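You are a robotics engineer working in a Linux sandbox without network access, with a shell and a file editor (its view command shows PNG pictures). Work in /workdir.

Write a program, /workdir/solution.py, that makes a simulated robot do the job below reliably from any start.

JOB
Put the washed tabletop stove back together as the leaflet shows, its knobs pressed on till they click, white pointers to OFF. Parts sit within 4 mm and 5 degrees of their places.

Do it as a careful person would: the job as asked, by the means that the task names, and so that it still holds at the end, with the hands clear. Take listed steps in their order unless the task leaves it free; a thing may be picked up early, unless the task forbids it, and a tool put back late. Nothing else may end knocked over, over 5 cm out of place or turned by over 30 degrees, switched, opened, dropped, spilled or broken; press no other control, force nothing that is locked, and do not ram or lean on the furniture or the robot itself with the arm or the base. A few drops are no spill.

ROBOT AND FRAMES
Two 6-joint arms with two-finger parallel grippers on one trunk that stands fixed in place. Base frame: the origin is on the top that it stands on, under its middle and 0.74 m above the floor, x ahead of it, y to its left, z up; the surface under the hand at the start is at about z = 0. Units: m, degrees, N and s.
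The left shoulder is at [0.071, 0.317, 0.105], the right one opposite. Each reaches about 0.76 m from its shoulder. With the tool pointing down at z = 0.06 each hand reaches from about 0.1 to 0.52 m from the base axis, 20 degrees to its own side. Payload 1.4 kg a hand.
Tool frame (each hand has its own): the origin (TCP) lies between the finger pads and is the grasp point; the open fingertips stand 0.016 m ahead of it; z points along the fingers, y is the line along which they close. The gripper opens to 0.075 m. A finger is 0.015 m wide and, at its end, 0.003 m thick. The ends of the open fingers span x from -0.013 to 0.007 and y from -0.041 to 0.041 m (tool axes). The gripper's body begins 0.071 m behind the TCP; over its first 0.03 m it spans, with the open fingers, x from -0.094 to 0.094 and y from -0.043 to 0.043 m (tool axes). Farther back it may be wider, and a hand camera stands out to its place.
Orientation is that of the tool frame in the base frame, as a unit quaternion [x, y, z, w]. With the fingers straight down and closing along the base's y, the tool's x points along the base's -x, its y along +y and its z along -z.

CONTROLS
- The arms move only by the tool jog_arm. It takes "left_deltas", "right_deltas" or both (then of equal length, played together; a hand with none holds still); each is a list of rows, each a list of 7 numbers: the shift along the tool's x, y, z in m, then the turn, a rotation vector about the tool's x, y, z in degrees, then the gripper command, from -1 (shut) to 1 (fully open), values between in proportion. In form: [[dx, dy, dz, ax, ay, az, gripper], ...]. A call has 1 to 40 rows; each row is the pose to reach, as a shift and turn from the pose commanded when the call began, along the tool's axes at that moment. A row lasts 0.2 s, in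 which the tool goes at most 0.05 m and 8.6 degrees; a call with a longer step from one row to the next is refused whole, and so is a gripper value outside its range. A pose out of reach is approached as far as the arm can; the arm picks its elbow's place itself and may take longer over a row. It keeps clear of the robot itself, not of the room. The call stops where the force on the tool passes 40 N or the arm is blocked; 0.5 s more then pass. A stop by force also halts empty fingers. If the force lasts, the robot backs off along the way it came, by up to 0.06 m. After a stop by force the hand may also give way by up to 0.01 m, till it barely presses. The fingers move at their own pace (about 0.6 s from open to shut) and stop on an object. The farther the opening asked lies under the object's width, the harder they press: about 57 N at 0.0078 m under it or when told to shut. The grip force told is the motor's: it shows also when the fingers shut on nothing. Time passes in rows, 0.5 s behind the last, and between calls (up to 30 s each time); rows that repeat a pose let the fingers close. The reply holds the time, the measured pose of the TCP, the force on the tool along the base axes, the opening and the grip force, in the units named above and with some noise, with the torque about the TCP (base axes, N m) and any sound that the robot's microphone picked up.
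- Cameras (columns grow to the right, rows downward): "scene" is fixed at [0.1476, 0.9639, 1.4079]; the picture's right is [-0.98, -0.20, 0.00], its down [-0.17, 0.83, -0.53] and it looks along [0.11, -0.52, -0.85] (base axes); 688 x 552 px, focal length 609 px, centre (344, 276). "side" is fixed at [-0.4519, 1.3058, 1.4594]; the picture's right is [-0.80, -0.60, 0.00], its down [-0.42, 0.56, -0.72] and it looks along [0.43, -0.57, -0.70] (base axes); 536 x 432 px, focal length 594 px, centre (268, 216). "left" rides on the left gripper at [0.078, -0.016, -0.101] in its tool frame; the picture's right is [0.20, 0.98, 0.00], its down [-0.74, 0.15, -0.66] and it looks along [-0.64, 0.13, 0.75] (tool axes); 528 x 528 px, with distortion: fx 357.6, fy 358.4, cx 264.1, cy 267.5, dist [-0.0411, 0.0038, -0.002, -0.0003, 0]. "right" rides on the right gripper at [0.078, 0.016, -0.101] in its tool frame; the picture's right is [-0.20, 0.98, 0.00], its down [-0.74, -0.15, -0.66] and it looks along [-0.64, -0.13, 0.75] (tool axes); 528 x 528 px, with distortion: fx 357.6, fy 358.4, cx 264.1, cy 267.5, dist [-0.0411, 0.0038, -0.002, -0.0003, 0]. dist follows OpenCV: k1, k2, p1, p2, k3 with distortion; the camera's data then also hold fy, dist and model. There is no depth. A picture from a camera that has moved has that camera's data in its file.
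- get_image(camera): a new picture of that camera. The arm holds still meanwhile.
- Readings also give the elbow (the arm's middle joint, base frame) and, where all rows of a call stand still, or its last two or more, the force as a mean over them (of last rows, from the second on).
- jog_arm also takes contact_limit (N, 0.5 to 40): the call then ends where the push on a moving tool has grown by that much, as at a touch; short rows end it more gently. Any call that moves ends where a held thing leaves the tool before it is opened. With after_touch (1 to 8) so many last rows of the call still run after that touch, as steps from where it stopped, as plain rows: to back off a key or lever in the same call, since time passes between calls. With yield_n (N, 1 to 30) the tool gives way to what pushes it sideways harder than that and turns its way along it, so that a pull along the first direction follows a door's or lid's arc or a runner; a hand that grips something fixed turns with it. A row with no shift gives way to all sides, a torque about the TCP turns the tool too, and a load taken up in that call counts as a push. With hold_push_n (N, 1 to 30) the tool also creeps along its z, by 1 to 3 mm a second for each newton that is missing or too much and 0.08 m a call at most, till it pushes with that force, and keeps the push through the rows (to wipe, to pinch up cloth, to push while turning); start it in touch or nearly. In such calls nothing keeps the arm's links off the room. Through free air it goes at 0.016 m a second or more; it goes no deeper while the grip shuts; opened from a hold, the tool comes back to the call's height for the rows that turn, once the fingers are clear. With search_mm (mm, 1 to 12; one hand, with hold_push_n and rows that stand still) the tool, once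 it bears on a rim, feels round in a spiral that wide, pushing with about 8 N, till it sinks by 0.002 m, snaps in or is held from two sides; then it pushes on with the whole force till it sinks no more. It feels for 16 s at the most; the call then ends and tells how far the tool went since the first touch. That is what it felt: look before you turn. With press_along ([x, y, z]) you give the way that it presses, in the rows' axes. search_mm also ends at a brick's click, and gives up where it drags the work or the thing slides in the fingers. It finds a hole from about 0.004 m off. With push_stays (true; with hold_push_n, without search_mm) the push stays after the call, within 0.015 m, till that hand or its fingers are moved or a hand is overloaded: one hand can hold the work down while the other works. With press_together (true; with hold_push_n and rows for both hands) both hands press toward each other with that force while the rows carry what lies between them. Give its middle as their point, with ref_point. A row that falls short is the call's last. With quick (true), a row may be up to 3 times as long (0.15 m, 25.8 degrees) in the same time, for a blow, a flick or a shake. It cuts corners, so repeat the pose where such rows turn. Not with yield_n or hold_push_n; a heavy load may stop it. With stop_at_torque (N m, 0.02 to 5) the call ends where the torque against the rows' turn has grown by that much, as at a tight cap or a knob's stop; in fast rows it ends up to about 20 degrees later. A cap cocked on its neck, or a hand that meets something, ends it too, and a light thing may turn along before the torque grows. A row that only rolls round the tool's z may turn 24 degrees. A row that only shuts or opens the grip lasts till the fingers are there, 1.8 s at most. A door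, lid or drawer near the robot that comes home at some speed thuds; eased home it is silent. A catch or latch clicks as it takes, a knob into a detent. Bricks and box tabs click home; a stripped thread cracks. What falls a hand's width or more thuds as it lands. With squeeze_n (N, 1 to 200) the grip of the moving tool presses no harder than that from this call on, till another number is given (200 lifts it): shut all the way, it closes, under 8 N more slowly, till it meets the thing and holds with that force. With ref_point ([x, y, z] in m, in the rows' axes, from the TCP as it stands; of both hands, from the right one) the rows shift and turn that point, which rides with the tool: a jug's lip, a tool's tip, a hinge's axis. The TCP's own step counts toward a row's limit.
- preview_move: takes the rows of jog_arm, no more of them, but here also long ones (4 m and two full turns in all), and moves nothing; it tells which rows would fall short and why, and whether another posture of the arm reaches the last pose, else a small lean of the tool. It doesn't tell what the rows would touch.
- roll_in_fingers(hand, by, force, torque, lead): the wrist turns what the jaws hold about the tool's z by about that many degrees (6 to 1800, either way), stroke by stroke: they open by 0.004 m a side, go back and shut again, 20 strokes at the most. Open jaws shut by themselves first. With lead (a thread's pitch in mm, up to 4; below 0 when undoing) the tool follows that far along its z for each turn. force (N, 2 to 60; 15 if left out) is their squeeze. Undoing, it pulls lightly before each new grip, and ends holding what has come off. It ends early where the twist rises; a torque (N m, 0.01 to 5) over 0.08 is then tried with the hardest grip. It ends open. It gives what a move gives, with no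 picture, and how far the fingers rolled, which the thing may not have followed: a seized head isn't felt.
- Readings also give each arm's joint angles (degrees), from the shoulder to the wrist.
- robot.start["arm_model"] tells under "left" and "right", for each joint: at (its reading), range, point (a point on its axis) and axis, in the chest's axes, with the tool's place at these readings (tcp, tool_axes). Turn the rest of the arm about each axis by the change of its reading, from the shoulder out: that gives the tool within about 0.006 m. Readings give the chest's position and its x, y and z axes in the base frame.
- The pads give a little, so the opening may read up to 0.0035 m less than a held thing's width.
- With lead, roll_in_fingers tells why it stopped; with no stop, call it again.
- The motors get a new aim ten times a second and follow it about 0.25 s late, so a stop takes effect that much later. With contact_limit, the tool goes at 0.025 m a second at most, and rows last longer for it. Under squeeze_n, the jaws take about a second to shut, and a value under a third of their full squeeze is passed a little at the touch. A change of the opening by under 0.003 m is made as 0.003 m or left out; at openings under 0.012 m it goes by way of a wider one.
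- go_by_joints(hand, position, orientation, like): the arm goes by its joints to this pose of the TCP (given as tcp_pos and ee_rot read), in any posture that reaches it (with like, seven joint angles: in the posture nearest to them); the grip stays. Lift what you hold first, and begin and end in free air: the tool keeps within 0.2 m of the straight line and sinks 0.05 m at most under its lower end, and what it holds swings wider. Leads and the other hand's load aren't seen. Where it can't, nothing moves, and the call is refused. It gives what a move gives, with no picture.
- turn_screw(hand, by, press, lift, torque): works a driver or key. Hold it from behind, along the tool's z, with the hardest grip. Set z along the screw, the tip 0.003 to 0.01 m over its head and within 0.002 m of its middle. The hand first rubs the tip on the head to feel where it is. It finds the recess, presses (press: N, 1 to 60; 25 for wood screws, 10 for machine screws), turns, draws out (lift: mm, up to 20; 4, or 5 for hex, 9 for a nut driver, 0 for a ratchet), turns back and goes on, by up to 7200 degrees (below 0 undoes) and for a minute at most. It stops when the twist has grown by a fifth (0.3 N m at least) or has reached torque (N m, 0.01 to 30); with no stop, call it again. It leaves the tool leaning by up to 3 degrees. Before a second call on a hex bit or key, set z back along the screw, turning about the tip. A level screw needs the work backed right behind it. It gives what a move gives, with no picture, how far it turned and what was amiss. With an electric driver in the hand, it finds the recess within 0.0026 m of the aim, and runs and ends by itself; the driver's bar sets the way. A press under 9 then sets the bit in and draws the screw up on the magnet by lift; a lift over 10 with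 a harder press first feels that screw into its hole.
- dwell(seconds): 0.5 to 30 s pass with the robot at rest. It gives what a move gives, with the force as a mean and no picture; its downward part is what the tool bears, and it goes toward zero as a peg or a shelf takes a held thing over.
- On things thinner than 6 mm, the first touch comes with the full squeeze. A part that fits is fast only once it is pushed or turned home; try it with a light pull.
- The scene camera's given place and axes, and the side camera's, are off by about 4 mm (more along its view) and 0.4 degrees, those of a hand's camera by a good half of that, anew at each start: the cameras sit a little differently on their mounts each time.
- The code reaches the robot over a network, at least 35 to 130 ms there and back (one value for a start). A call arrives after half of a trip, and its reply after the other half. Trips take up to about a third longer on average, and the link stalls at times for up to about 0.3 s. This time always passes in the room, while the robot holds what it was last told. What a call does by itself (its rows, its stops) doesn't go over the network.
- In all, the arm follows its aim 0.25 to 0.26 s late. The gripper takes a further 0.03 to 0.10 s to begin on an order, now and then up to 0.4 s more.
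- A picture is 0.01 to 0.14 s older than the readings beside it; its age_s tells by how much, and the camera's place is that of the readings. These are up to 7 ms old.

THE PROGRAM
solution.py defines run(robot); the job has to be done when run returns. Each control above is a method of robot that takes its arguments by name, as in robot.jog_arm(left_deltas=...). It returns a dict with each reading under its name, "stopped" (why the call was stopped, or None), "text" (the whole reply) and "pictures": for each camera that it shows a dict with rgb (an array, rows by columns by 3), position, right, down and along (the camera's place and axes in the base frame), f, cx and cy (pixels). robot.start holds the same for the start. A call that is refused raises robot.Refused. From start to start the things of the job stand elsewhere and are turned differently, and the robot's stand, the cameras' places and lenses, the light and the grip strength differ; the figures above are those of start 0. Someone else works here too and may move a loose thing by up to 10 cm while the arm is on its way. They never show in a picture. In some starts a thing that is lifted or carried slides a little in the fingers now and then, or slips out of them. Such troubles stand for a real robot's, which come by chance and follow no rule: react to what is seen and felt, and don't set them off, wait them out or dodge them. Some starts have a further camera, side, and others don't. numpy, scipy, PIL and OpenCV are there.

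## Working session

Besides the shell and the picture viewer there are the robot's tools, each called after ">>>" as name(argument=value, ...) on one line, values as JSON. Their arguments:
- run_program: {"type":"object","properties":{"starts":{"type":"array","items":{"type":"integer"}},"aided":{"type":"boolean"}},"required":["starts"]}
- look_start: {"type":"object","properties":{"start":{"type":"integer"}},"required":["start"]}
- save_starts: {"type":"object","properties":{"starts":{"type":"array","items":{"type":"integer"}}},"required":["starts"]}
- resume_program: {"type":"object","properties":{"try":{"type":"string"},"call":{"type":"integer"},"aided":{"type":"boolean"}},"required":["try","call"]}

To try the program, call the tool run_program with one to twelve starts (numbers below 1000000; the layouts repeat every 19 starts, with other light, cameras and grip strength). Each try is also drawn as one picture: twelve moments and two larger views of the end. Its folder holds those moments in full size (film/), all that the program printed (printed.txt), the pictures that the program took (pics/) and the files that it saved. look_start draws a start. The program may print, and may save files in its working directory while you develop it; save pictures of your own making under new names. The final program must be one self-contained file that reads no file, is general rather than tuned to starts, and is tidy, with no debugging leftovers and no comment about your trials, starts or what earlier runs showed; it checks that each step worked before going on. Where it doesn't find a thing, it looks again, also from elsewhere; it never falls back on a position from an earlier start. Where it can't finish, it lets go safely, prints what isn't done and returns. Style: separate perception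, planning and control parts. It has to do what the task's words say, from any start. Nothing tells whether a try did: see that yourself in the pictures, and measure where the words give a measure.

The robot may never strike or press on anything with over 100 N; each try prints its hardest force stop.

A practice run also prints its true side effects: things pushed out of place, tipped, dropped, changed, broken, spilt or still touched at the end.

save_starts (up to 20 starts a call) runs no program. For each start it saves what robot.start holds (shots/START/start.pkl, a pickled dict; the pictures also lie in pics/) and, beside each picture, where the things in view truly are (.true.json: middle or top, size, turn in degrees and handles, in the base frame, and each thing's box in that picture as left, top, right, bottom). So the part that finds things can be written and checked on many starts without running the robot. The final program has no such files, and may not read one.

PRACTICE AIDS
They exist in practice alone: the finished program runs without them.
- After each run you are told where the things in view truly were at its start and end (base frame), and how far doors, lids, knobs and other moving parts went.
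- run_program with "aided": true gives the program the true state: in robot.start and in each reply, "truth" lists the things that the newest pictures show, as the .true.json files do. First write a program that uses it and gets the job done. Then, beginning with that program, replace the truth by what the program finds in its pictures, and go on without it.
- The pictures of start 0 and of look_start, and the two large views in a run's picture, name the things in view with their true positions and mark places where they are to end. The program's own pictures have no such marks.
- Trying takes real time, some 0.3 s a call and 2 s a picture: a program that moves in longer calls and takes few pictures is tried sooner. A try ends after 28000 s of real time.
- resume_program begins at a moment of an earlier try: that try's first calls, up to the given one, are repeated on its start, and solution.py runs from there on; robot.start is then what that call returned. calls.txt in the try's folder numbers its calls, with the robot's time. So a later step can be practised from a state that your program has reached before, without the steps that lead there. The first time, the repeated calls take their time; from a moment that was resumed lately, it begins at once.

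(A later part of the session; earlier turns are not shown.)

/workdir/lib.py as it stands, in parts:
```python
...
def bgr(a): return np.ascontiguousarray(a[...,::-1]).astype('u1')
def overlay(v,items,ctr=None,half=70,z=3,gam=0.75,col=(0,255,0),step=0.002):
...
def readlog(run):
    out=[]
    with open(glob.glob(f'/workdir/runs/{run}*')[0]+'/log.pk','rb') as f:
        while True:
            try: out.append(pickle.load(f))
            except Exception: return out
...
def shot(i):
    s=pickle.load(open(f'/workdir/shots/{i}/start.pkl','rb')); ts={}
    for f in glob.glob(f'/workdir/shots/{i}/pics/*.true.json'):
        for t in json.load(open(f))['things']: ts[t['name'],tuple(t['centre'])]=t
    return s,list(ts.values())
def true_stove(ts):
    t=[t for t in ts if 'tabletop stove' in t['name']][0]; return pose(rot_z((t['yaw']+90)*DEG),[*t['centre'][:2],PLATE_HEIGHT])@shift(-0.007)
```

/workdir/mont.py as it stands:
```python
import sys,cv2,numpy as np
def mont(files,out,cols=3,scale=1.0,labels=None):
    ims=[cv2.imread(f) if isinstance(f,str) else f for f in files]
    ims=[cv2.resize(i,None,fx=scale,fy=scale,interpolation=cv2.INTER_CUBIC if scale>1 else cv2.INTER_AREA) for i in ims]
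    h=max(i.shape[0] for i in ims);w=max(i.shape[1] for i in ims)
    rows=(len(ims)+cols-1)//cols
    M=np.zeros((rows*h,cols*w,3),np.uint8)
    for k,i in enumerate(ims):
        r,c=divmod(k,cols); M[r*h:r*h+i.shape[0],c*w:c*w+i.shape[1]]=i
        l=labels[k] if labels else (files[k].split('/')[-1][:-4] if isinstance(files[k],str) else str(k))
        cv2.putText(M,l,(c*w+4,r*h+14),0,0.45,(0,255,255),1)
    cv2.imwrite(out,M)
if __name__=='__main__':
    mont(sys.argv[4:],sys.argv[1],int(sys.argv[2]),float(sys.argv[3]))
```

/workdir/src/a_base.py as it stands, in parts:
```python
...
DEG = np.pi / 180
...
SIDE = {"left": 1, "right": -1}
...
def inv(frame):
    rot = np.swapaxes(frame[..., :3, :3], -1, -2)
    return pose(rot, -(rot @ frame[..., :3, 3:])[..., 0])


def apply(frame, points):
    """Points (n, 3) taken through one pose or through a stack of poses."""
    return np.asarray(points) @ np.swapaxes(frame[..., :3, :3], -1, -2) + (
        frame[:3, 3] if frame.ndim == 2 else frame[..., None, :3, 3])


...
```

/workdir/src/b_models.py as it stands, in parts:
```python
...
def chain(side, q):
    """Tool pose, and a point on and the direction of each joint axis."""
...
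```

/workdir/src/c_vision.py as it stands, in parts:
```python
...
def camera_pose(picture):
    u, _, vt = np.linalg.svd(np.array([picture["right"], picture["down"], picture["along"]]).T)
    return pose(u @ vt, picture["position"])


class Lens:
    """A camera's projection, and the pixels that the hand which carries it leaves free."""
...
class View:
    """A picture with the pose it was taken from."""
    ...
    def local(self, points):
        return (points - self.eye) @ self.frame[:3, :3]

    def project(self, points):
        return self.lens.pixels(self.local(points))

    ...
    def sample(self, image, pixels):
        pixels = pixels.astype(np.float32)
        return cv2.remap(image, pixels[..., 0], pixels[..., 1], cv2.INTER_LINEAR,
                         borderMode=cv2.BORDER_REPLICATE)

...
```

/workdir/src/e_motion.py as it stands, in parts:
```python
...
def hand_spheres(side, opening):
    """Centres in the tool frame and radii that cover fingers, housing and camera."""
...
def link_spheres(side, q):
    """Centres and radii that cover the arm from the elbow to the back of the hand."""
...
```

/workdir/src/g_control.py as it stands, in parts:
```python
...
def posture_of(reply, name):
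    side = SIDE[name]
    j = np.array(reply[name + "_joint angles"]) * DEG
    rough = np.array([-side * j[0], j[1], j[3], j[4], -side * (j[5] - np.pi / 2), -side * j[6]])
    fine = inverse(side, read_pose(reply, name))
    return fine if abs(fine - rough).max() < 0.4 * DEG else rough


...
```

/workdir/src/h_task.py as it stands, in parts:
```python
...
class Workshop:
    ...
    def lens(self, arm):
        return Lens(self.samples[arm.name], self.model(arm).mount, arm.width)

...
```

>>> run_program(starts=[39,40,42,43,44,47,48,51,53], aided=true)

```text
start 39: the program ran to its end; ended at 177 s after 98 calls; force stops 0; side effects: none; picture: runs/009_start39/film.png
truly, at the start (base frame, m): green tabletop stove middle [0.31, 0.001, 0.04], turned -87.0 degrees; drip bowl middle [0.475, -0.402, 0.017], turned 78.0 degrees; large flame ring middle [0.455, 0.331, 0.019], turned 151.0 degrees; large flame cover middle [0.352, -0.371, 0.017], turned -90.0 degrees; pot support middle [0.34, 0.5, 0.033], turned -90.0 degrees; drip bowl middle [0.525, -0.611, 0.016], turned -103.0 degrees; small flame ring middle [0.557, 0.372, 0.019], turned 108.0 degrees; small flame cover middle [0.319, -0.468, 0.017], turned 0.0 degrees; pot support middle [0.337, 0.357, 0.033], turned 84.0 degrees; drip bowl middle [0.23, -0.583, 0.017], turned -100.0 degrees; medium flame ring middle [0.549, 0.255, 0.017], turned 38.0 degrees; medium flame cover middle [0.262, -0.352, 0.017], turned -90.0 degrees; pot support middle [0.522, 0.54, 0.033], turned -65.0 degrees; wind guard middle [0.396, -0.287, 0.048], turned 0.0 degrees; red stove knob middle [0.155, 0.402, 0.013], turned -71.0 degrees; red stove knob middle [0.178, 0.467, 0.019], turned 9.0 degrees
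truly, at the end (base frame, m): green tabletop stove middle [0.31, 0.001, 0.04], turned -87.0 degrees; drip bowl middle [0.475, -0.402, 0.017], turned 78.0 degrees; large flame ring middle [0.455, 0.331, 0.019], turned 151.0 degrees; large flame cover middle [0.352, -0.371, 0.017], turned -90.0 degrees; pot support middle [0.34, 0.5, 0.033], turned -90.0 degrees; drip bowl middle [0.525, -0.611, 0.016], turned -103.0 degrees; small flame ring middle [0.557, 0.372, 0.019], turned 108.0 degrees; small flame cover middle [0.319, -0.468, 0.017], turned 0.0 degrees; pot support middle [0.337, 0.357, 0.033], turned 84.0 degrees; drip bowl middle [0.23, -0.583, 0.017], turned -100.0 degrees; medium flame ring middle [0.549, 0.255, 0.017], turned 38.0 degrees; medium flame cover middle [0.262, -0.352, 0.017], turned -90.0 degrees; pot support middle [0.522, 0.54, 0.033], turned -65.0 degrees; wind guard middle [0.396, -0.287, 0.048], turned 0.0 degrees; red stove knob middle [0.155, 0.402, 0.013], turned -71.0 degrees; red stove knob middle [0.178, 0.467, 0.019], turned 9.0 degrees
left True 8 right True 8 cpu 7 calls 98 clock 176.6

start 40: the program ran to its end; ended at 179 s after 139 calls; force stops 0; side effects: none; picture: runs/009_start40/film.png
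truly, at the start (base frame, m): green tabletop stove middle [0.323, 0.001, 0.04], turned -85.0 degrees; drip bowl middle [0.538, -0.412, 0.017], turned -178.0 degrees; large flame ring middle [0.451, 0.317, 0.019], turned 100.0 degrees; large flame cover middle [0.355, -0.426, 0.017], turned -27.0 degrees; pot support middle [0.375, 0.512, 0.033], turned -153.0 degrees; drip bowl middle [0.486, -0.548, 0.017], turned 65.0 degrees; small flame ring middle [0.535, 0.37, 0.019], turned -111.0 degrees; small flame cover middle [0.266, -0.411, 0.017], turned -180.0 degrees; pot support middle [0.34, 0.34, 0.033], turned -90.0 degrees; drip bowl middle [0.277, -0.598, 0.017], turned 21.0 degrees; medium flame ring middle [0.555, 0.277, 0.019], turned 47.0 degrees; pot support middle [0.581, 0.48, 0.031], turned 102.0 degrees; wind guard middle [0.39, -0.281, 0.048], turned 0.0 degrees; red stove knob middle [0.145, 0.322, 0.013], turned -162.0 degrees; red stove knob middle [0.205, 0.518, 0.023], turned -160.0 degrees; red stove knob middle [0.133, 0.482, 0.013], turned -175.0 degrees
truly, at the end (base frame, m): green tabletop stove middle [0.323, 0.001, 0.04], turned -85.0 degrees; drip bowl middle [0.538, -0.412, 0.017], turned -178.0 degrees; large flame ring middle [0.451, 0.317, 0.019], turned 100.0 degrees; large flame cover middle [0.355, -0.426, 0.017], turned -27.0 degrees; pot support middle [0.375, 0.512, 0.033], turned -153.0 degrees; drip bowl middle [0.486, -0.548, 0.017], turned 65.0 degrees; small flame ring middle [0.535, 0.37, 0.019], turned -111.0 degrees; small flame cover middle [0.266, -0.411, 0.017], turned -180.0 degrees; pot support middle [0.34, 0.34, 0.033], turned -90.0 degrees; drip bowl middle [0.277, -0.598, 0.017], turned 21.0 degrees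; medium flame ring middle [0.555, 0.277, 0.019], turned 47.0 degrees; pot support middle [0.581, 0.48, 0.031], turned 102.0 degrees; wind guard middle [0.39, -0.281, 0.048], turned 0.0 degrees; red stove knob middle [0.145, 0.322, 0.013], turned -162.0 degrees; red stove knob middle [0.205, 0.518, 0.023], turned -160.0 degrees; red stove knob middle [0.133, 0.482, 0.013], turned -175.0 degrees
left True 8 right True 8 cpu 7 calls 139 clock 178.9

start 42: the program ran to its end; ended at 183 s after 100 calls; force stops 0; side effects: none; picture: runs/009_start42/film.png
truly, at the start (base frame, m): green tabletop stove middle [0.317, 0.058, 0.04], turned -88.0 degrees; drip bowl middle [0.487, -0.345, 0.017], turned -76.0 degrees; large flame ring middle [0.464, 0.442, 0.019], turned -111.0 degrees; large flame cover middle [0.354, -0.3, 0.017], turned -90.0 degrees; pot support middle [0.34, 0.55, 0.033], turned -90.0 degrees; drip bowl middle [0.511, -0.514, 0.017], turned 2.0 degrees; small flame ring middle [0.557, 0.414, 0.019], turned 34.0 degrees; small flame cover middle [0.294, -0.35, 0.017], turned -90.0 degrees; pot support middle [0.34, 0.39, 0.033], turned -90.0 degrees; drip bowl middle [0.24, -0.476, 0.017], turned 123.0 degrees; medium flame ring middle [0.503, 0.313, 0.019], turned -34.0 degrees; medium flame cover middle [0.264, -0.28, 0.017], turned -90.0 degrees; pot support middle [0.529, 0.569, 0.033], turned -101.0 degrees; wind guard middle [0.399, -0.216, 0.048], turned 0.0 degrees; red stove knob middle [0.143, 0.486, 0.013], turned -137.0 degrees; red stove knob middle [0.244, 0.517, 0.023], turned 22.0 degrees
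truly, at the end (base frame, m): green tabletop stove middle [0.317, 0.058, 0.04], turned -88.0 degrees; drip bowl middle [0.487, -0.345, 0.017], turned -76.0 degrees; large flame ring middle [0.464, 0.442, 0.019], turned -111.0 degrees; large flame cover middle [0.354, -0.3, 0.017], turned -90.0 degrees; pot support middle [0.34, 0.55, 0.033], turned -90.0 degrees; drip bowl middle [0.511, -0.514, 0.017], turned 2.0 degrees; small flame ring middle [0.557, 0.414, 0.019], turned 34.0 degrees; small flame cover middle [0.294, -0.35, 0.017], turned -90.0 degrees; pot support middle [0.34, 0.39, 0.033], turned -90.0 degrees; drip bowl middle [0.24, -0.476, 0.017], turned 123.0 degrees; medium flame ring middle [0.503, 0.313, 0.019], turned -34.0 degrees; medium flame cover middle [0.264, -0.28, 0.017], turned -90.0 degrees; pot support middle [0.529, 0.569, 0.033], turned -101.0 degrees; wind guard middle [0.399, -0.216, 0.048], turned 0.0 degrees; red stove knob middle [0.143, 0.486, 0.013], turned -137.0 degrees; red stove knob middle [0.244, 0.517, 0.023], turned 22.0 degrees
left True 8 right True 8 cpu 7 calls 100 clock 183.2

start 43: the program ran to its end; ended at 186 s after 96 calls; force stops 0; side effects: none; picture: runs/009_start43/film.png
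truly, at the start (base frame, m): green tabletop stove middle [0.329, -0.1, 0.04], turned -86.0 degrees; drip bowl middle [0.537, -0.537, 0.017], turned 9.0 degrees; large flame ring middle [0.544, 0.266, 0.019], turned 109.0 degrees; large flame cover middle [0.387, -0.501, 0.017], turned -129.0 degrees; pot support middle [0.338, 0.456, 0.033], turned 95.0 degrees; drip bowl middle [0.49, -0.685, 0.017], turned 48.0 degrees; small flame ring middle [0.547, 0.148, 0.015], turned -137.0 degrees; small flame cover middle [0.357, -0.694, 0.017], turned 94.0 degrees; pot support middle [0.321, 0.242, 0.033], turned 175.0 degrees; drip bowl middle [0.224, -0.709, 0.017], turned -139.0 degrees; medium flame ring middle [0.465, 0.198, 0.019], turned -90.0 degrees; medium flame cover middle [0.26, -0.478, 0.017], turned -93.0 degrees; pot support middle [0.519, 0.468, 0.032], turned 172.0 degrees; wind guard middle [0.398, -0.42, 0.048], turned -3.0 degrees; red stove knob middle [0.26, 0.354, 0.023], turned 43.0 degrees; red stove knob middle [0.165, 0.229, 0.013], turned -89.0 degrees
truly, at the end (base frame, m): green tabletop stove middle [0.329, -0.1, 0.04], turned -86.0 degrees; drip bowl middle [0.537, -0.537, 0.017], turned 9.0 degrees; large flame ring middle [0.544, 0.266, 0.019], turned 109.0 degrees; large flame cover middle [0.387, -0.501, 0.017], turned -129.0 degrees; pot support middle [0.338, 0.456, 0.033], turned 95.0 degrees; drip bowl middle [0.49, -0.685, 0.017], turned 48.0 degrees; small flame ring middle [0.547, 0.148, 0.015], turned -137.0 degrees; small flame cover middle [0.357, -0.694, 0.017], turned 94.0 degrees; pot support middle [0.321, 0.242, 0.033], turned 175.0 degrees; drip bowl middle [0.224, -0.709, 0.017], turned -139.0 degrees; medium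 flame ring middle [0.465, 0.198, 0.019], turned -90.0 degrees; medium flame cover middle [0.26, -0.478, 0.017], turned -93.0 degrees; pot support middle [0.519, 0.468, 0.032], turned 172.0 degrees; wind guard middle [0.398, -0.42, 0.048], turned -3.0 degrees; red stove knob middle [0.26, 0.354, 0.023], turned 43.0 degrees; red stove knob middle [0.165, 0.229, 0.013], turned -89.0 degrees
left True 8 right True 8 cpu 6 calls 96 clock 186.3

start 44: the program ran to its end; ended at 107 s after 52 calls; force stops 0; side effects: none; picture: runs/009_start44/film.png
truly, at the start (base frame, m): green tabletop stove middle [0.271, 0.092, 0.04], turned -88.0 degrees; drip bowl middle [0.529, -0.262, 0.016], turned -90.0 degrees; large flame ring middle [0.418, 0.483, 0.019], turned -89.0 degrees; large flame cover middle [0.27, -0.492, 0.017], turned -15.0 degrees; pot support middle [0.244, 0.642, 0.033], turned 159.0 degrees; drip bowl middle [0.478, -0.416, 0.017], turned 56.0 degrees; small flame ring middle [0.532, 0.5, 0.015], turned 129.0 degrees; small flame cover middle [0.269, -0.334, 0.017], turned 51.0 degrees; pot support middle [0.293, 0.447, 0.033], turned -89.0 degrees; drip bowl middle [0.143, -0.436, 0.017], turned 168.0 degrees; medium flame ring middle [0.419, 0.406, 0.019], turned -89.0 degrees; medium flame cover middle [0.258, -0.247, 0.017], turned -20.0 degrees; pot support middle [0.418, 0.643, 0.033], turned -5.0 degrees; wind guard middle [0.331, -0.188, 0.048], turned 1.0 degrees; red stove knob middle [0.125, 0.416, 0.013], turned 11.0 degrees; red stove knob middle [0.081, 0.473, 0.013], turned 104.0 degrees
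truly, at the end (base frame, m): green tabletop stove middle [0.271, 0.092, 0.04], turned -88.0 degrees; drip bowl middle [0.529, -0.262, 0.016], turned -90.0 degrees; large flame ring middle [0.418, 0.483, 0.019], turned -89.0 degrees; large flame cover middle [0.27, -0.492, 0.017], turned -15.0 degrees; pot support middle [0.244, 0.642, 0.033], turned 159.0 degrees; drip bowl middle [0.478, -0.416, 0.017], turned 56.0 degrees; small flame ring middle [0.532, 0.5, 0.015], turned 129.0 degrees; small flame cover middle [0.269, -0.334, 0.017], turned 51.0 degrees; pot support middle [0.293, 0.447, 0.033], turned -89.0 degrees; drip bowl middle [0.143, -0.436, 0.017], turned 168.0 degrees; medium flame ring middle [0.419, 0.406, 0.019], turned -89.0 degrees; medium flame cover middle [0.258, -0.247, 0.017], turned -20.0 degrees; pot support middle [0.418, 0.643, 0.033], turned -5.0 degrees; wind guard middle [0.331, -0.188, 0.048], turned 1.0 degrees; red stove knob middle [0.125, 0.416, 0.013], turned 11.0 degrees; red stove knob middle [0.081, 0.473, 0.013], turned 104.0 degrees
left True 8 right True 8   STOP 52 stopped in row 11 (right hand): the arm was blocked (forearm on something outside); the commanded pose is now the measured one
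Traceback (most recent call last):
  File "solution.py", line 1076, in run
    for v in w.sweep(a,w.table_points(a),7): robot.note('view',frame=v.frame,arm=a.name,width=a.width,tag='sweep')
             ~~~~~~~^^^^^^^^^^^^^^^^^^^^^^^
  File "solution.py", line 1048, in sweep
    self.move(arm, posture)
    ~~~~~~~~~^^^^^^^^^^^^^^
  File "solution.py", line 985, in move
    self.drive(arm, goal, load, without)
    ~~~~~~~~~~^^^^^^^^^^^^^^^^^^^^^^^^^^
  File "solution.py", line 991, in drive
    arm.travel(path, 1.0 if load is None else 0.6)
    ~~~~~~~~~~^^^^^^^^^^^^^^^^^^^^^^^^^^^^^^^^^^^^
  File "solution.py", line 919, in travel
    raise Setback("the %s arm was stopped on its way" % self.name)
<run_path>.Setback: the right arm was stopped on its way
cpu 5 calls 52 clock 107.1

start 47: the program ran to its end; ended at 204 s after 98 calls; force stops 0; side effects: none; picture: runs/009_start47/film.png
truly, at the start (base frame, m): green tabletop stove middle [0.27, 0.05, 0.04], turned -90.0 degrees; drip bowl middle [0.486, -0.31, 0.017], turned 140.0 degrees; large flame ring middle [0.491, 0.318, 0.019], turned 29.0 degrees; large flame cover middle [0.336, -0.291, 0.017], turned -116.0 degrees; pot support middle [0.237, 0.584, 0.033], turned 135.0 degrees; drip bowl middle [0.407, -0.542, 0.016], turned -143.0 degrees; small flame ring middle [0.531, 0.415, 0.015], turned 89.0 degrees; small flame cover middle [0.243, -0.355, 0.017], turned -89.0 degrees; pot support middle [0.274, 0.357, 0.033], turned 87.0 degrees; drip bowl middle [0.218, -0.476, 0.017], turned -149.0 degrees; medium flame ring middle [0.397, 0.436, 0.019], turned -55.0 degrees; pot support middle [0.485, 0.601, 0.031], turned -16.0 degrees; wind guard middle [0.346, -0.219,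 0.048], turned 1.0 degrees; red stove knob middle [0.113, 0.519, 0.013], turned -83.0 degrees; red stove knob middle [0.115, 0.444, 0.013], turned -65.0 degrees; red stove knob middle [0.167, 0.389, 0.023], turned 20.0 degrees
truly, at the end (base frame, m): green tabletop stove middle [0.27, 0.05, 0.04], turned -90.0 degrees; drip bowl middle [0.486, -0.31, 0.017], turned 140.0 degrees; large flame ring middle [0.491, 0.318, 0.019], turned 29.0 degrees; large flame cover middle [0.336, -0.291, 0.017], turned -116.0 degrees; pot support middle [0.237, 0.584, 0.033], turned 135.0 degrees; drip bowl middle [0.407, -0.542, 0.016], turned -143.0 degrees; small flame ring middle [0.531, 0.415, 0.015], turned 89.0 degrees; small flame cover middle [0.243, -0.355, 0.017], turned -89.0 degrees; pot support middle [0.274, 0.357, 0.033], turned 87.0 degrees; drip bowl middle [0.218, -0.476, 0.017], turned -149.0 degrees; medium flame ring middle [0.397, 0.436, 0.019], turned -55.0 degrees; pot support middle [0.485, 0.601, 0.031], turned -16.0 degrees; wind guard middle [0.346, -0.219, 0.048], turned 1.0 degrees; red stove knob middle [0.113, 0.519, 0.013], turned -83.0 degrees; red stove knob middle [0.115, 0.444, 0.013], turned -65.0 degrees; red stove knob middle [0.167, 0.389, 0.023], turned 20.0 degrees
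left True 8 right True 8 cpu 7 calls 98 clock 203.6

start 48: the program ran to its end; ended at 107 s after 50 calls; force stops 0; side effects: none; picture: runs/009_start48/film.png
truly, at the start (base frame, m): green tabletop stove middle [0.313, 0.097, 0.04], turned -89.0 degrees; drip bowl middle [0.523, -0.266, 0.017], turned -1.0 degrees; large flame ring middle [0.499, 0.516, 0.019], turned 17.0 degrees; large flame cover middle [0.352, -0.278, 0.017], turned -90.0 degrees; pot support middle [0.34, 0.6, 0.033], turned -90.0 degrees; drip bowl middle [0.533, -0.445, 0.017], turned 58.0 degrees; small flame ring middle [0.58, 0.499, 0.015], turned -130.0 degrees; small flame cover middle [0.292, -0.328, 0.017], turned -90.0 degrees; pot support middle [0.34, 0.44, 0.033], turned -90.0 degrees; drip bowl middle [0.351, -0.473, 0.017], turned -139.0 degrees; medium flame ring middle [0.464, 0.389, 0.019], turned -116.0 degrees; medium flame cover middle [0.262, -0.258, 0.017], turned -90.0 degrees; pot support middle [0.512, 0.664, 0.033], turned 177.0 degrees; wind guard middle [0.396, -0.194, 0.048], turned 0.0 degrees; red stove knob middle [0.167, 0.51, 0.013], turned 64.0 degrees; red stove knob middle [0.136, 0.454, 0.013], turned -68.0 degrees
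truly, at the end (base frame, m): green tabletop stove middle [0.313, 0.097, 0.04], turned -89.0 degrees; drip bowl middle [0.523, -0.266, 0.017], turned -1.0 degrees; large flame ring middle [0.499, 0.516, 0.019], turned 17.0 degrees; large flame cover middle [0.352, -0.278, 0.017], turned -90.0 degrees; pot support middle [0.34, 0.6, 0.033], turned -90.0 degrees; drip bowl middle [0.533, -0.445, 0.017], turned 58.0 degrees; small flame ring middle [0.58, 0.499, 0.015], turned -130.0 degrees; small flame cover middle [0.292, -0.328, 0.017], turned -90.0 degrees; pot support middle [0.34, 0.44, 0.033], turned -90.0 degrees; drip bowl middle [0.351, -0.473, 0.017], turned -139.0 degrees; medium flame ring middle [0.464, 0.389, 0.019], turned -116.0 degrees; medium flame cover middle [0.262, -0.258, 0.017], turned -90.0 degrees; pot support middle [0.512, 0.664, 0.033], turned 177.0 degrees; wind guard middle [0.396, -0.194, 0.048], turned 0.0 degrees; red stove knob middle [0.167, 0.51, 0.013], turned 64.0 degrees; red stove knob middle [0.136, 0.454, 0.013], turned -68.0 degrees
left True 8 right True 8   STOP 50 stopped in row 5 (right hand): the arm was blocked; the commanded pose is now the measured one
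Traceback (most recent call last):
  File "solution.py", line 1076, in run
    for v in w.sweep(a,w.table_points(a),7): robot.note('view',frame=v.frame,arm=a.name,width=a.width,tag='sweep')
             ~~~~~~~^^^^^^^^^^^^^^^^^^^^^^^
  File "solution.py", line 1048, in sweep
    self.move(arm, posture)
    ~~~~~~~~~^^^^^^^^^^^^^^
  File "solution.py", line 985, in move
    self.drive(arm, goal, load, without)
    ~~~~~~~~~~^^^^^^^^^^^^^^^^^^^^^^^^^^
  File "solution.py", line 991, in drive
    arm.travel(path, 1.0 if load is None else 0.6)
    ~~~~~~~~~~^^^^^^^^^^^^^^^^^^^^^^^^^^^^^^^^^^^^
  File "solution.py", line 919, in travel
    raise Setback("the %s arm was stopped on its way" % self.name)
<run_path>.Setback: the right arm was stopped on its way
cpu 5 calls 50 clock 107.2

start 51: the program ran to its end; ended at 87 s after 42 calls; force stops 1, the hardest at 40 N; side effects: none; picture: runs/009_start51/film.png
truly, at the start (base frame, m): green tabletop stove middle [0.336, 0.139, 0.04], turned -91.0 degrees; drip bowl middle [0.499, -0.23, 0.017], turned -164.0 degrees; large flame ring middle [0.467, 0.536, 0.019], turned -91.0 degrees; large flame cover middle [0.338, -0.224, 0.017], turned -91.0 degrees; pot support middle [0.346, 0.694, 0.033], turned -97.0 degrees; drip bowl middle [0.523, -0.43, 0.017], turned -80.0 degrees; small flame ring middle [0.581, 0.563, 0.016], turned -115.0 degrees; small flame cover middle [0.194, -0.369, 0.017], turned -86.0 degrees; pot support middle [0.358, 0.516, 0.033], turned 98.0 degrees; drip bowl middle [0.311, -0.428, 0.017], turned -131.0 degrees; medium flame ring middle [0.523, 0.411, 0.016], turned 73.0 degrees; medium flame cover middle [0.317, -0.302, 0.017], turned -147.0 degrees; pot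 support middle [0.493, 0.661, 0.033], turned -91.0 degrees; wind guard middle [0.384, -0.14, 0.048], turned -1.0 degrees; red stove knob middle [0.144, 0.474, 0.013], turned -110.0 degrees; red stove knob middle [0.16, 0.583, 0.013], turned 89.0 degrees
truly, at the end (base frame, m): green tabletop stove middle [0.336, 0.139, 0.04], turned -91.0 degrees; drip bowl middle [0.499, -0.23, 0.017], turned -164.0 degrees; large flame ring middle [0.467, 0.536, 0.019], turned -91.0 degrees; large flame cover middle [0.338, -0.224, 0.017], turned -91.0 degrees; pot support middle [0.346, 0.694, 0.033], turned -97.0 degrees; drip bowl middle [0.523, -0.43, 0.017], turned -80.0 degrees; small flame ring middle [0.581, 0.563, 0.016], turned -115.0 degrees; small flame cover middle [0.194, -0.369, 0.017], turned -86.0 degrees; pot support middle [0.358, 0.516, 0.033], turned 98.0 degrees; drip bowl middle [0.311, -0.428, 0.017], turned -131.0 degrees; medium flame ring middle [0.523, 0.411, 0.016], turned 73.0 degrees; medium flame cover middle [0.317, -0.302, 0.017], turned -147.0 degrees; pot support middle [0.493, 0.661, 0.033], turned -91.0 degrees; wind guard middle [0.384, -0.14, 0.048], turned -1.0 degrees; red stove knob middle [0.144, 0.474, 0.013], turned -110.0 degrees; red stove knob middle [0.16, 0.583, 0.013], turned 89.0 degrees
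left True 8 right True 8   STOP 42 stopped in row 15 (right hand): the force on the tool passed its limit at 40 N (the readings are from after the stop); the commanded pose is now the measured one
Traceback (most recent call last):
  File "solution.py", line 1076, in run
    for v in w.sweep(a,w.table_points(a),7): robot.note('view',frame=v.frame,arm=a.name,width=a.width,tag='sweep')
             ~~~~~~~^^^^^^^^^^^^^^^^^^^^^^^
  File "solution.py", line 1048, in sweep
    self.move(arm, posture)
    ~~~~~~~~~^^^^^^^^^^^^^^
  File "solution.py", line 985, in move
    self.drive(arm, goal, load, without)
    ~~~~~~~~~~^^^^^^^^^^^^^^^^^^^^^^^^^^
  File "solution.py", line 991, in drive
    arm.travel(path, 1.0 if load is None else 0.6)
    ~~~~~~~~~~^^^^^^^^^^^^^^^^^^^^^^^^^^^^^^^^^^^^
  File "solution.py", line 919, in travel
    raise Setback("the %s arm was stopped on its way" % self.name)
<run_path>.Setback: the right arm was stopped on its way
cpu 5 calls 42 clock 86.8

start 53: the program ran to its end; ended at 185 s after 96 calls; force stops 0; side effects: none; picture: runs/009_start53/film.png
truly, at the start (base frame, m): green tabletop stove middle [0.313, 0.063, 0.04], turned -91.0 degrees; drip bowl middle [0.513, -0.355, 0.017], turned 72.0 degrees; large flame ring middle [0.565, 0.317, 0.016], turned -177.0 degrees; large flame cover middle [0.4, -0.352, 0.017], turned 93.0 degrees; pot support middle [0.34, 0.55, 0.033], turned -90.0 degrees; drip bowl middle [0.503, -0.571, 0.016], turned 72.0 degrees; small flame ring middle [0.535, 0.39, 0.019], turned -90.0 degrees; small flame cover middle [0.292, -0.424, 0.017], turned 60.0 degrees; pot support middle [0.34, 0.39, 0.033], turned -90.0 degrees; drip bowl middle [0.33, -0.55, 0.017], turned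 -123.0 degrees; medium flame ring middle [0.461, 0.395, 0.019], turned 72.0 degrees; medium flame cover middle [0.262, -0.304, 0.017], turned -92.0 degrees; pot support middle [0.534, 0.61, 0.031], turned -68.0 degrees; wind guard middle [0.399, -0.244, 0.048], turned -2.0 degrees; red stove knob middle [0.154, 0.473, 0.013], turned 58.0 degrees; red stove knob middle [0.231, 0.605, 0.023], turned 173.0 degrees
truly, at the end (base frame, m): green tabletop stove middle [0.313, 0.063, 0.04], turned -91.0 degrees; drip bowl middle [0.513, -0.355, 0.017], turned 72.0 degrees; large flame ring middle [0.565, 0.317, 0.016], turned -177.0 degrees; large flame cover middle [0.4, -0.352, 0.017], turned 93.0 degrees; pot support middle [0.34, 0.55, 0.033], turned -90.0 degrees; drip bowl middle [0.503, -0.571, 0.016], turned 72.0 degrees; small flame ring middle [0.535, 0.39, 0.019], turned -90.0 degrees; small flame cover middle [0.292, -0.424, 0.017], turned 60.0 degrees; pot support middle [0.34, 0.39, 0.033], turned -90.0 degrees; drip bowl middle [0.33, -0.55, 0.017], turned -123.0 degrees; medium flame ring middle [0.461, 0.395, 0.019], turned 72.0 degrees; medium flame cover middle [0.262, -0.304, 0.017], turned -92.0 degrees; pot support middle [0.534, 0.61, 0.031], turned -68.0 degrees; wind guard middle [0.399, -0.244, 0.048], turned -2.0 degrees; red stove knob middle [0.154, 0.473, 0.013], turned 58.0 degrees; red stove knob middle [0.231, 0.605, 0.023], turned 173.0 degrees
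left True 8 right True 8 cpu 6 calls 96 clock 184.4
```

```bash
cd /workdir; ls runs
```

```text
002_start1
003_start0
004_start0
004_start11
004_start19
005_start0
006_start0
006_start4
007_start0
008_start3
009_start39
009_start40
009_start42
009_start43
009_start44
009_start47
009_start48
009_start51
009_start53
```

```bash
cd /workdir; export OMP_NUM_THREADS=1; cat > t.py <<'E'
from lib import *
for r in ('009_start44','009_start48','009_start51'):
    L=[e for e in readlog(r) if e[0]=='jog_arm']
    for e in L[-2:]:
        q=posture_of(e[2],'right'); T,P,A=chain(-1,q); print(r,q/DEG,'tcp',T[:3,3],'elbow',P[2],'wrist',P[3],e[2]['right_ft_force'])
mont([f'runs/009_start{i}/film/'+sorted(os.listdir(f'runs/009_start{i}/film'))[-1] for i in (44,48,51)],'v/a.png',3,0.75)
print(sorted(os.listdir('runs/009_start44/film')))
E
python3 t.py
```

```text
009_start44 [-13.25  24.04  60.2   77.06  -2.7   -4.43] tcp [ 0.45 -0.39  0.19] elbow [ 0.18 -0.33  0.35] wrist [ 0.42 -0.38  0.43] [-4.9, 0.6, -2.8]
009_start44 [-59.19  15.4   71.49  81.36 -16.7  -42.28] tcp [ 0.26 -0.59  0.19] elbow [ 0.11 -0.38  0.36] wrist [ 0.23 -0.58  0.43] [-1.4, 1.9, -2.0]
009_start48 [-108.23    7.75   81.13   84.68  -30.76  -79.08] tcp [ 0.01 -0.62  0.19] elbow [ 0.04 -0.35  0.37] wrist [-0.03 -0.58  0.43] [1.5, 0.8, -0.2]
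009_start48 [-98.08   6.51  81.37  86.21 -26.72 -69.06] tcp [ 0.06 -0.6   0.19] elbow [ 0.05 -0.35  0.37] wrist [ 0.02 -0.59  0.44] [-0.1, -0.2, -1.1]
009_start51 [27.38  9.54 79.32 84.19 17.05 70.48] tcp [ 0.35 -0.16  0.19] elbow [ 0.12 -0.27  0.37] wrist [ 0.33 -0.16  0.43] [1.8, 0.6, 0.6]
009_start51 [-42.51  18.04  67.65  76.55   2.68  14.3 ] tcp [ 0.34 -0.55  0.19] elbow [ 0.14 -0.37  0.36] wrist [ 0.31 -0.53  0.43] [0.2, -0.7, 0.0]
['00_0s.png', '01_6s.png', '02_25s.png', '03_33s.png', '04_46s.png', '05_51s.png', '06_64s.png', '07_70s.png', '08_85s.png', '09_91s.png', '10_104s.png', '11_107s.png']
```

View /workdir/v/a.png

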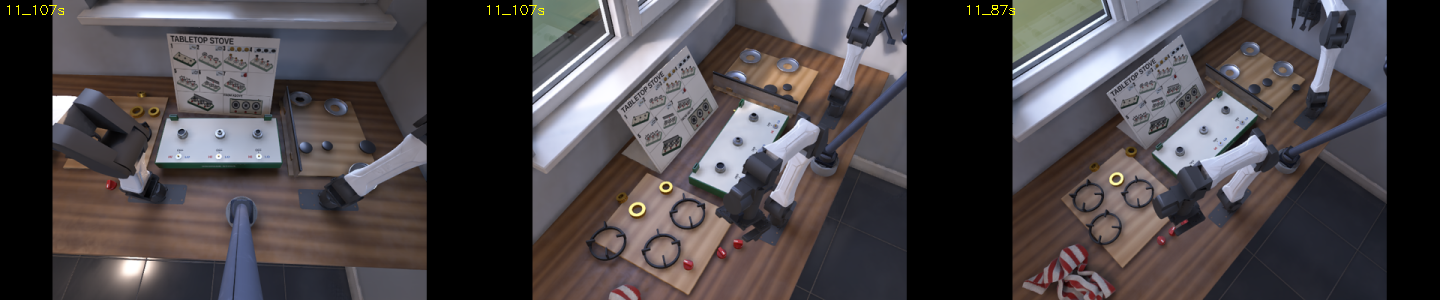

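```bash
cd /workdir; export OMP_NUM_THREADS=1; cat > t.py <<'E'
from lib import *
ims=[]
for i in range(19):
    s,ts=shot(i); S=true_stove(ts); p=s['pictures']['side' if 'side' in s['pictures'] else 'scene']; v=View(p,Lens(p),camera_pose(p)); res=0.0045
    y,x=np.meshgrid(np.arange(0.9,-0.9,-res)+S[1,3],np.arange(0.6,-0.5,-res)+S[0,3]); im=bgr((v.sample(v.rgb,v.project(np.stack([x,y,0*x],-1)))/255)**0.7*255)
    for yy in (-0.6,-0.7,-0.8): c=int((0.9-yy)/res); im[::4,c]=(0,255,255)
    for xx in (0.3,0.4,0.5): c=int((0.6-xx)/res); im[c,::4]=(0,255,255)
    ims.append(im); Y=np.array([apply(inv(S),np.array(t['centre'])) for t in ts]); print(i,Y[:,1].min().round(2),Y[:,1].max().round(2),Y[:,0].max().round(2),end=' | ')
mont(ims,'v/a.png',4)
E
python3 t.py
```

```text
0 -0.58 0.57 0.25 | 1 -0.62 0.53 0.27 | 2 -0.59 0.53 0.31 | 3 -0.63 0.51 0.25 | 4 -0.58 0.5 0.26 | 5 -0.6 0.55 0.25 | 6 -0.58 0.55 0.28 | 7 -0.6 0.54 0.24 | 8 -0.63 0.57 0.28 | 9 -0.59 0.55 0.27 | 10 -0.57 0.56 0.28 | 11 -0.6 0.54 0.25 | 12 -0.59 0.54 0.28 | 13 -0.57 0.56 0.24 | 14 -0.6 0.52 0.26 | 15 -0.63 0.55 0.25 | 16 -0.58 0.55 0.22 | 17 -0.59 0.56 0.28 | 18 -0.6 0.54 0.25 | 
```

View /workdir/v/a.png

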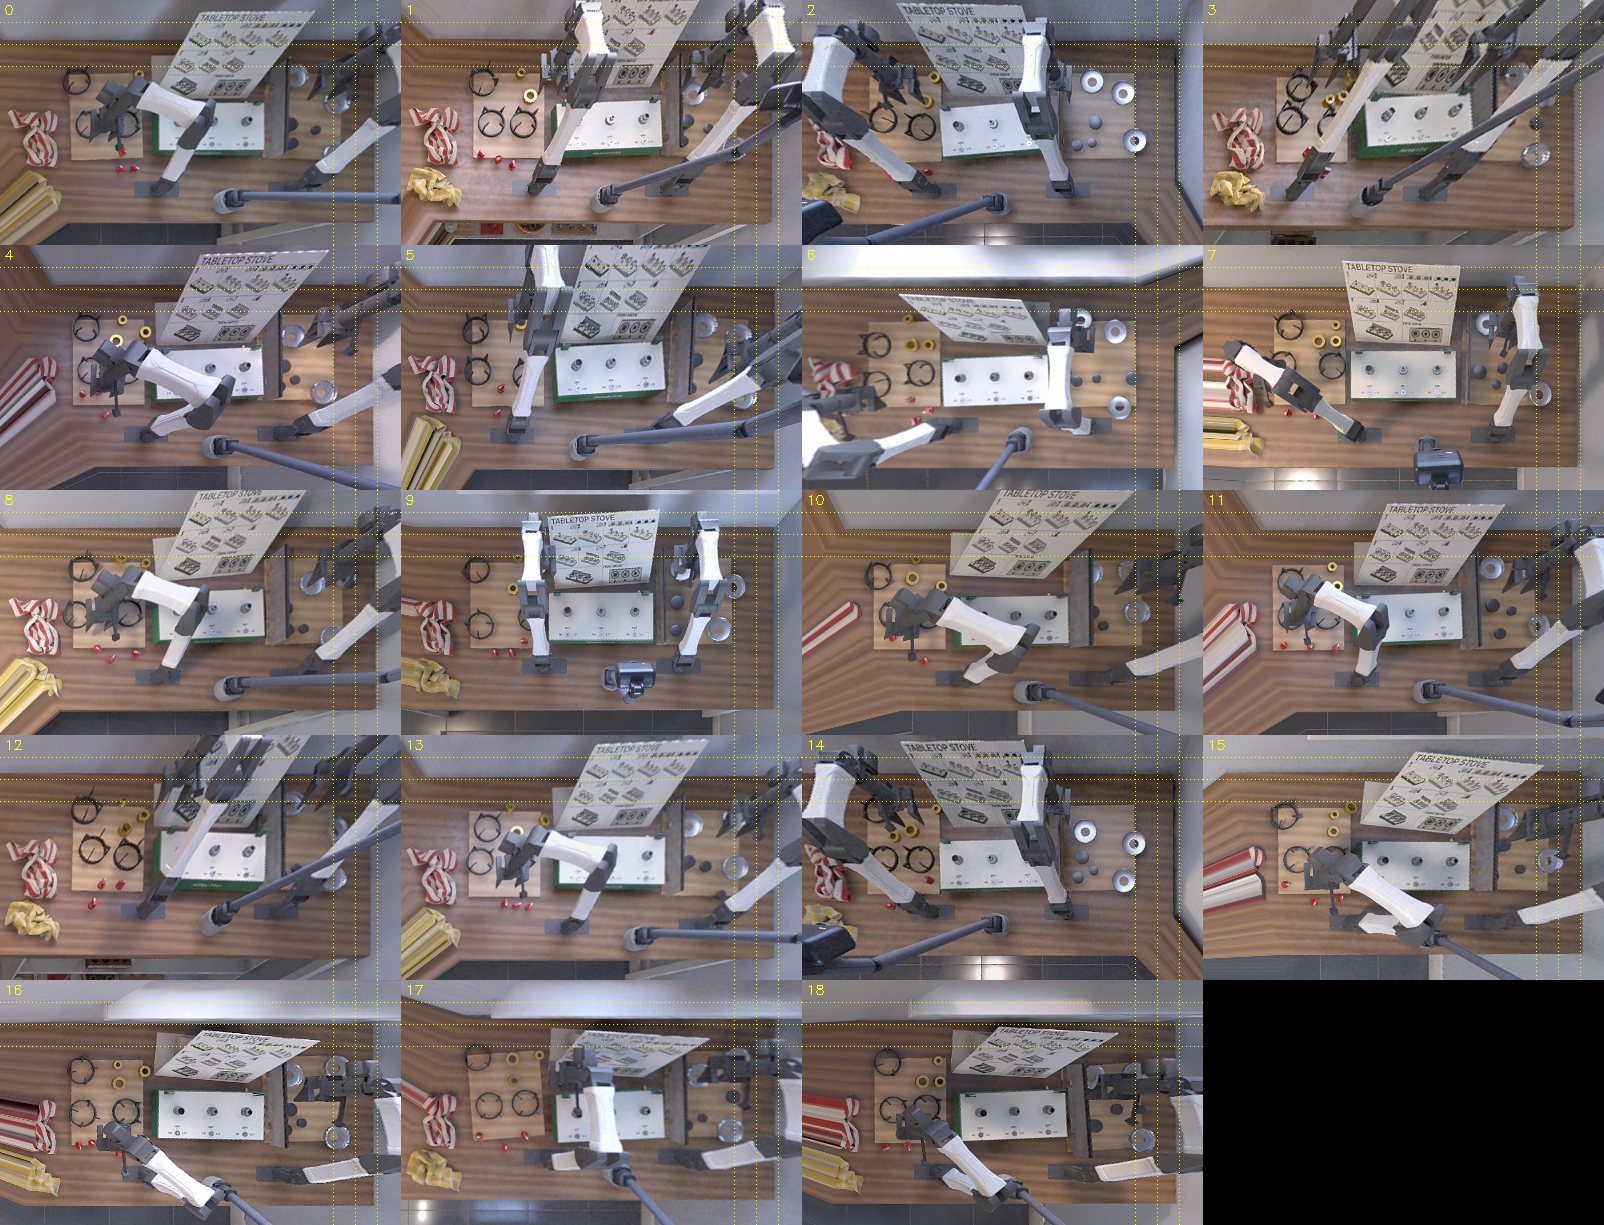

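```bash
cd /workdir; export OMP_NUM_THREADS=1; cat > t.py <<'E'
from lib import *
ims=[]
for i,c,h in ((0,'scene','right'),(5,'scene','left'),(7,'scene','right'),(9,'scene','left'),(13,'scene','right'),(16,'scene','left')):
    s,ts=shot(i); p=s['pictures'][c]; v=View(p,Lens(p),camera_pose(p)); q=posture_of(s,h); T,P,A=chain(SIDE[h],q); ctr=(P[3]*1.3+T[:3,3]*0.7)/2; z=2.2
    im=overlay(v,[],ctr,115,z); o=np.round(v.project(ctr))-115
    C,R=link_spheres(SIDE[h],q); H,r=hand_spheres(SIDE[h],0.075)
    for pt,rad in zip(np.vstack([C,apply(T,H)]),np.r_[R,r]): cv2.circle(im,tuple(((v.project(pt)-o+0.5)*z).astype(int)),int(rad*z*v.lens.focal[0]/v.local(pt)[2]),(0,255,0),1)
    ims.append(im)
mont(ims,'v/a.png',3)
E
python3 t.py
```

```text
(no output)
```

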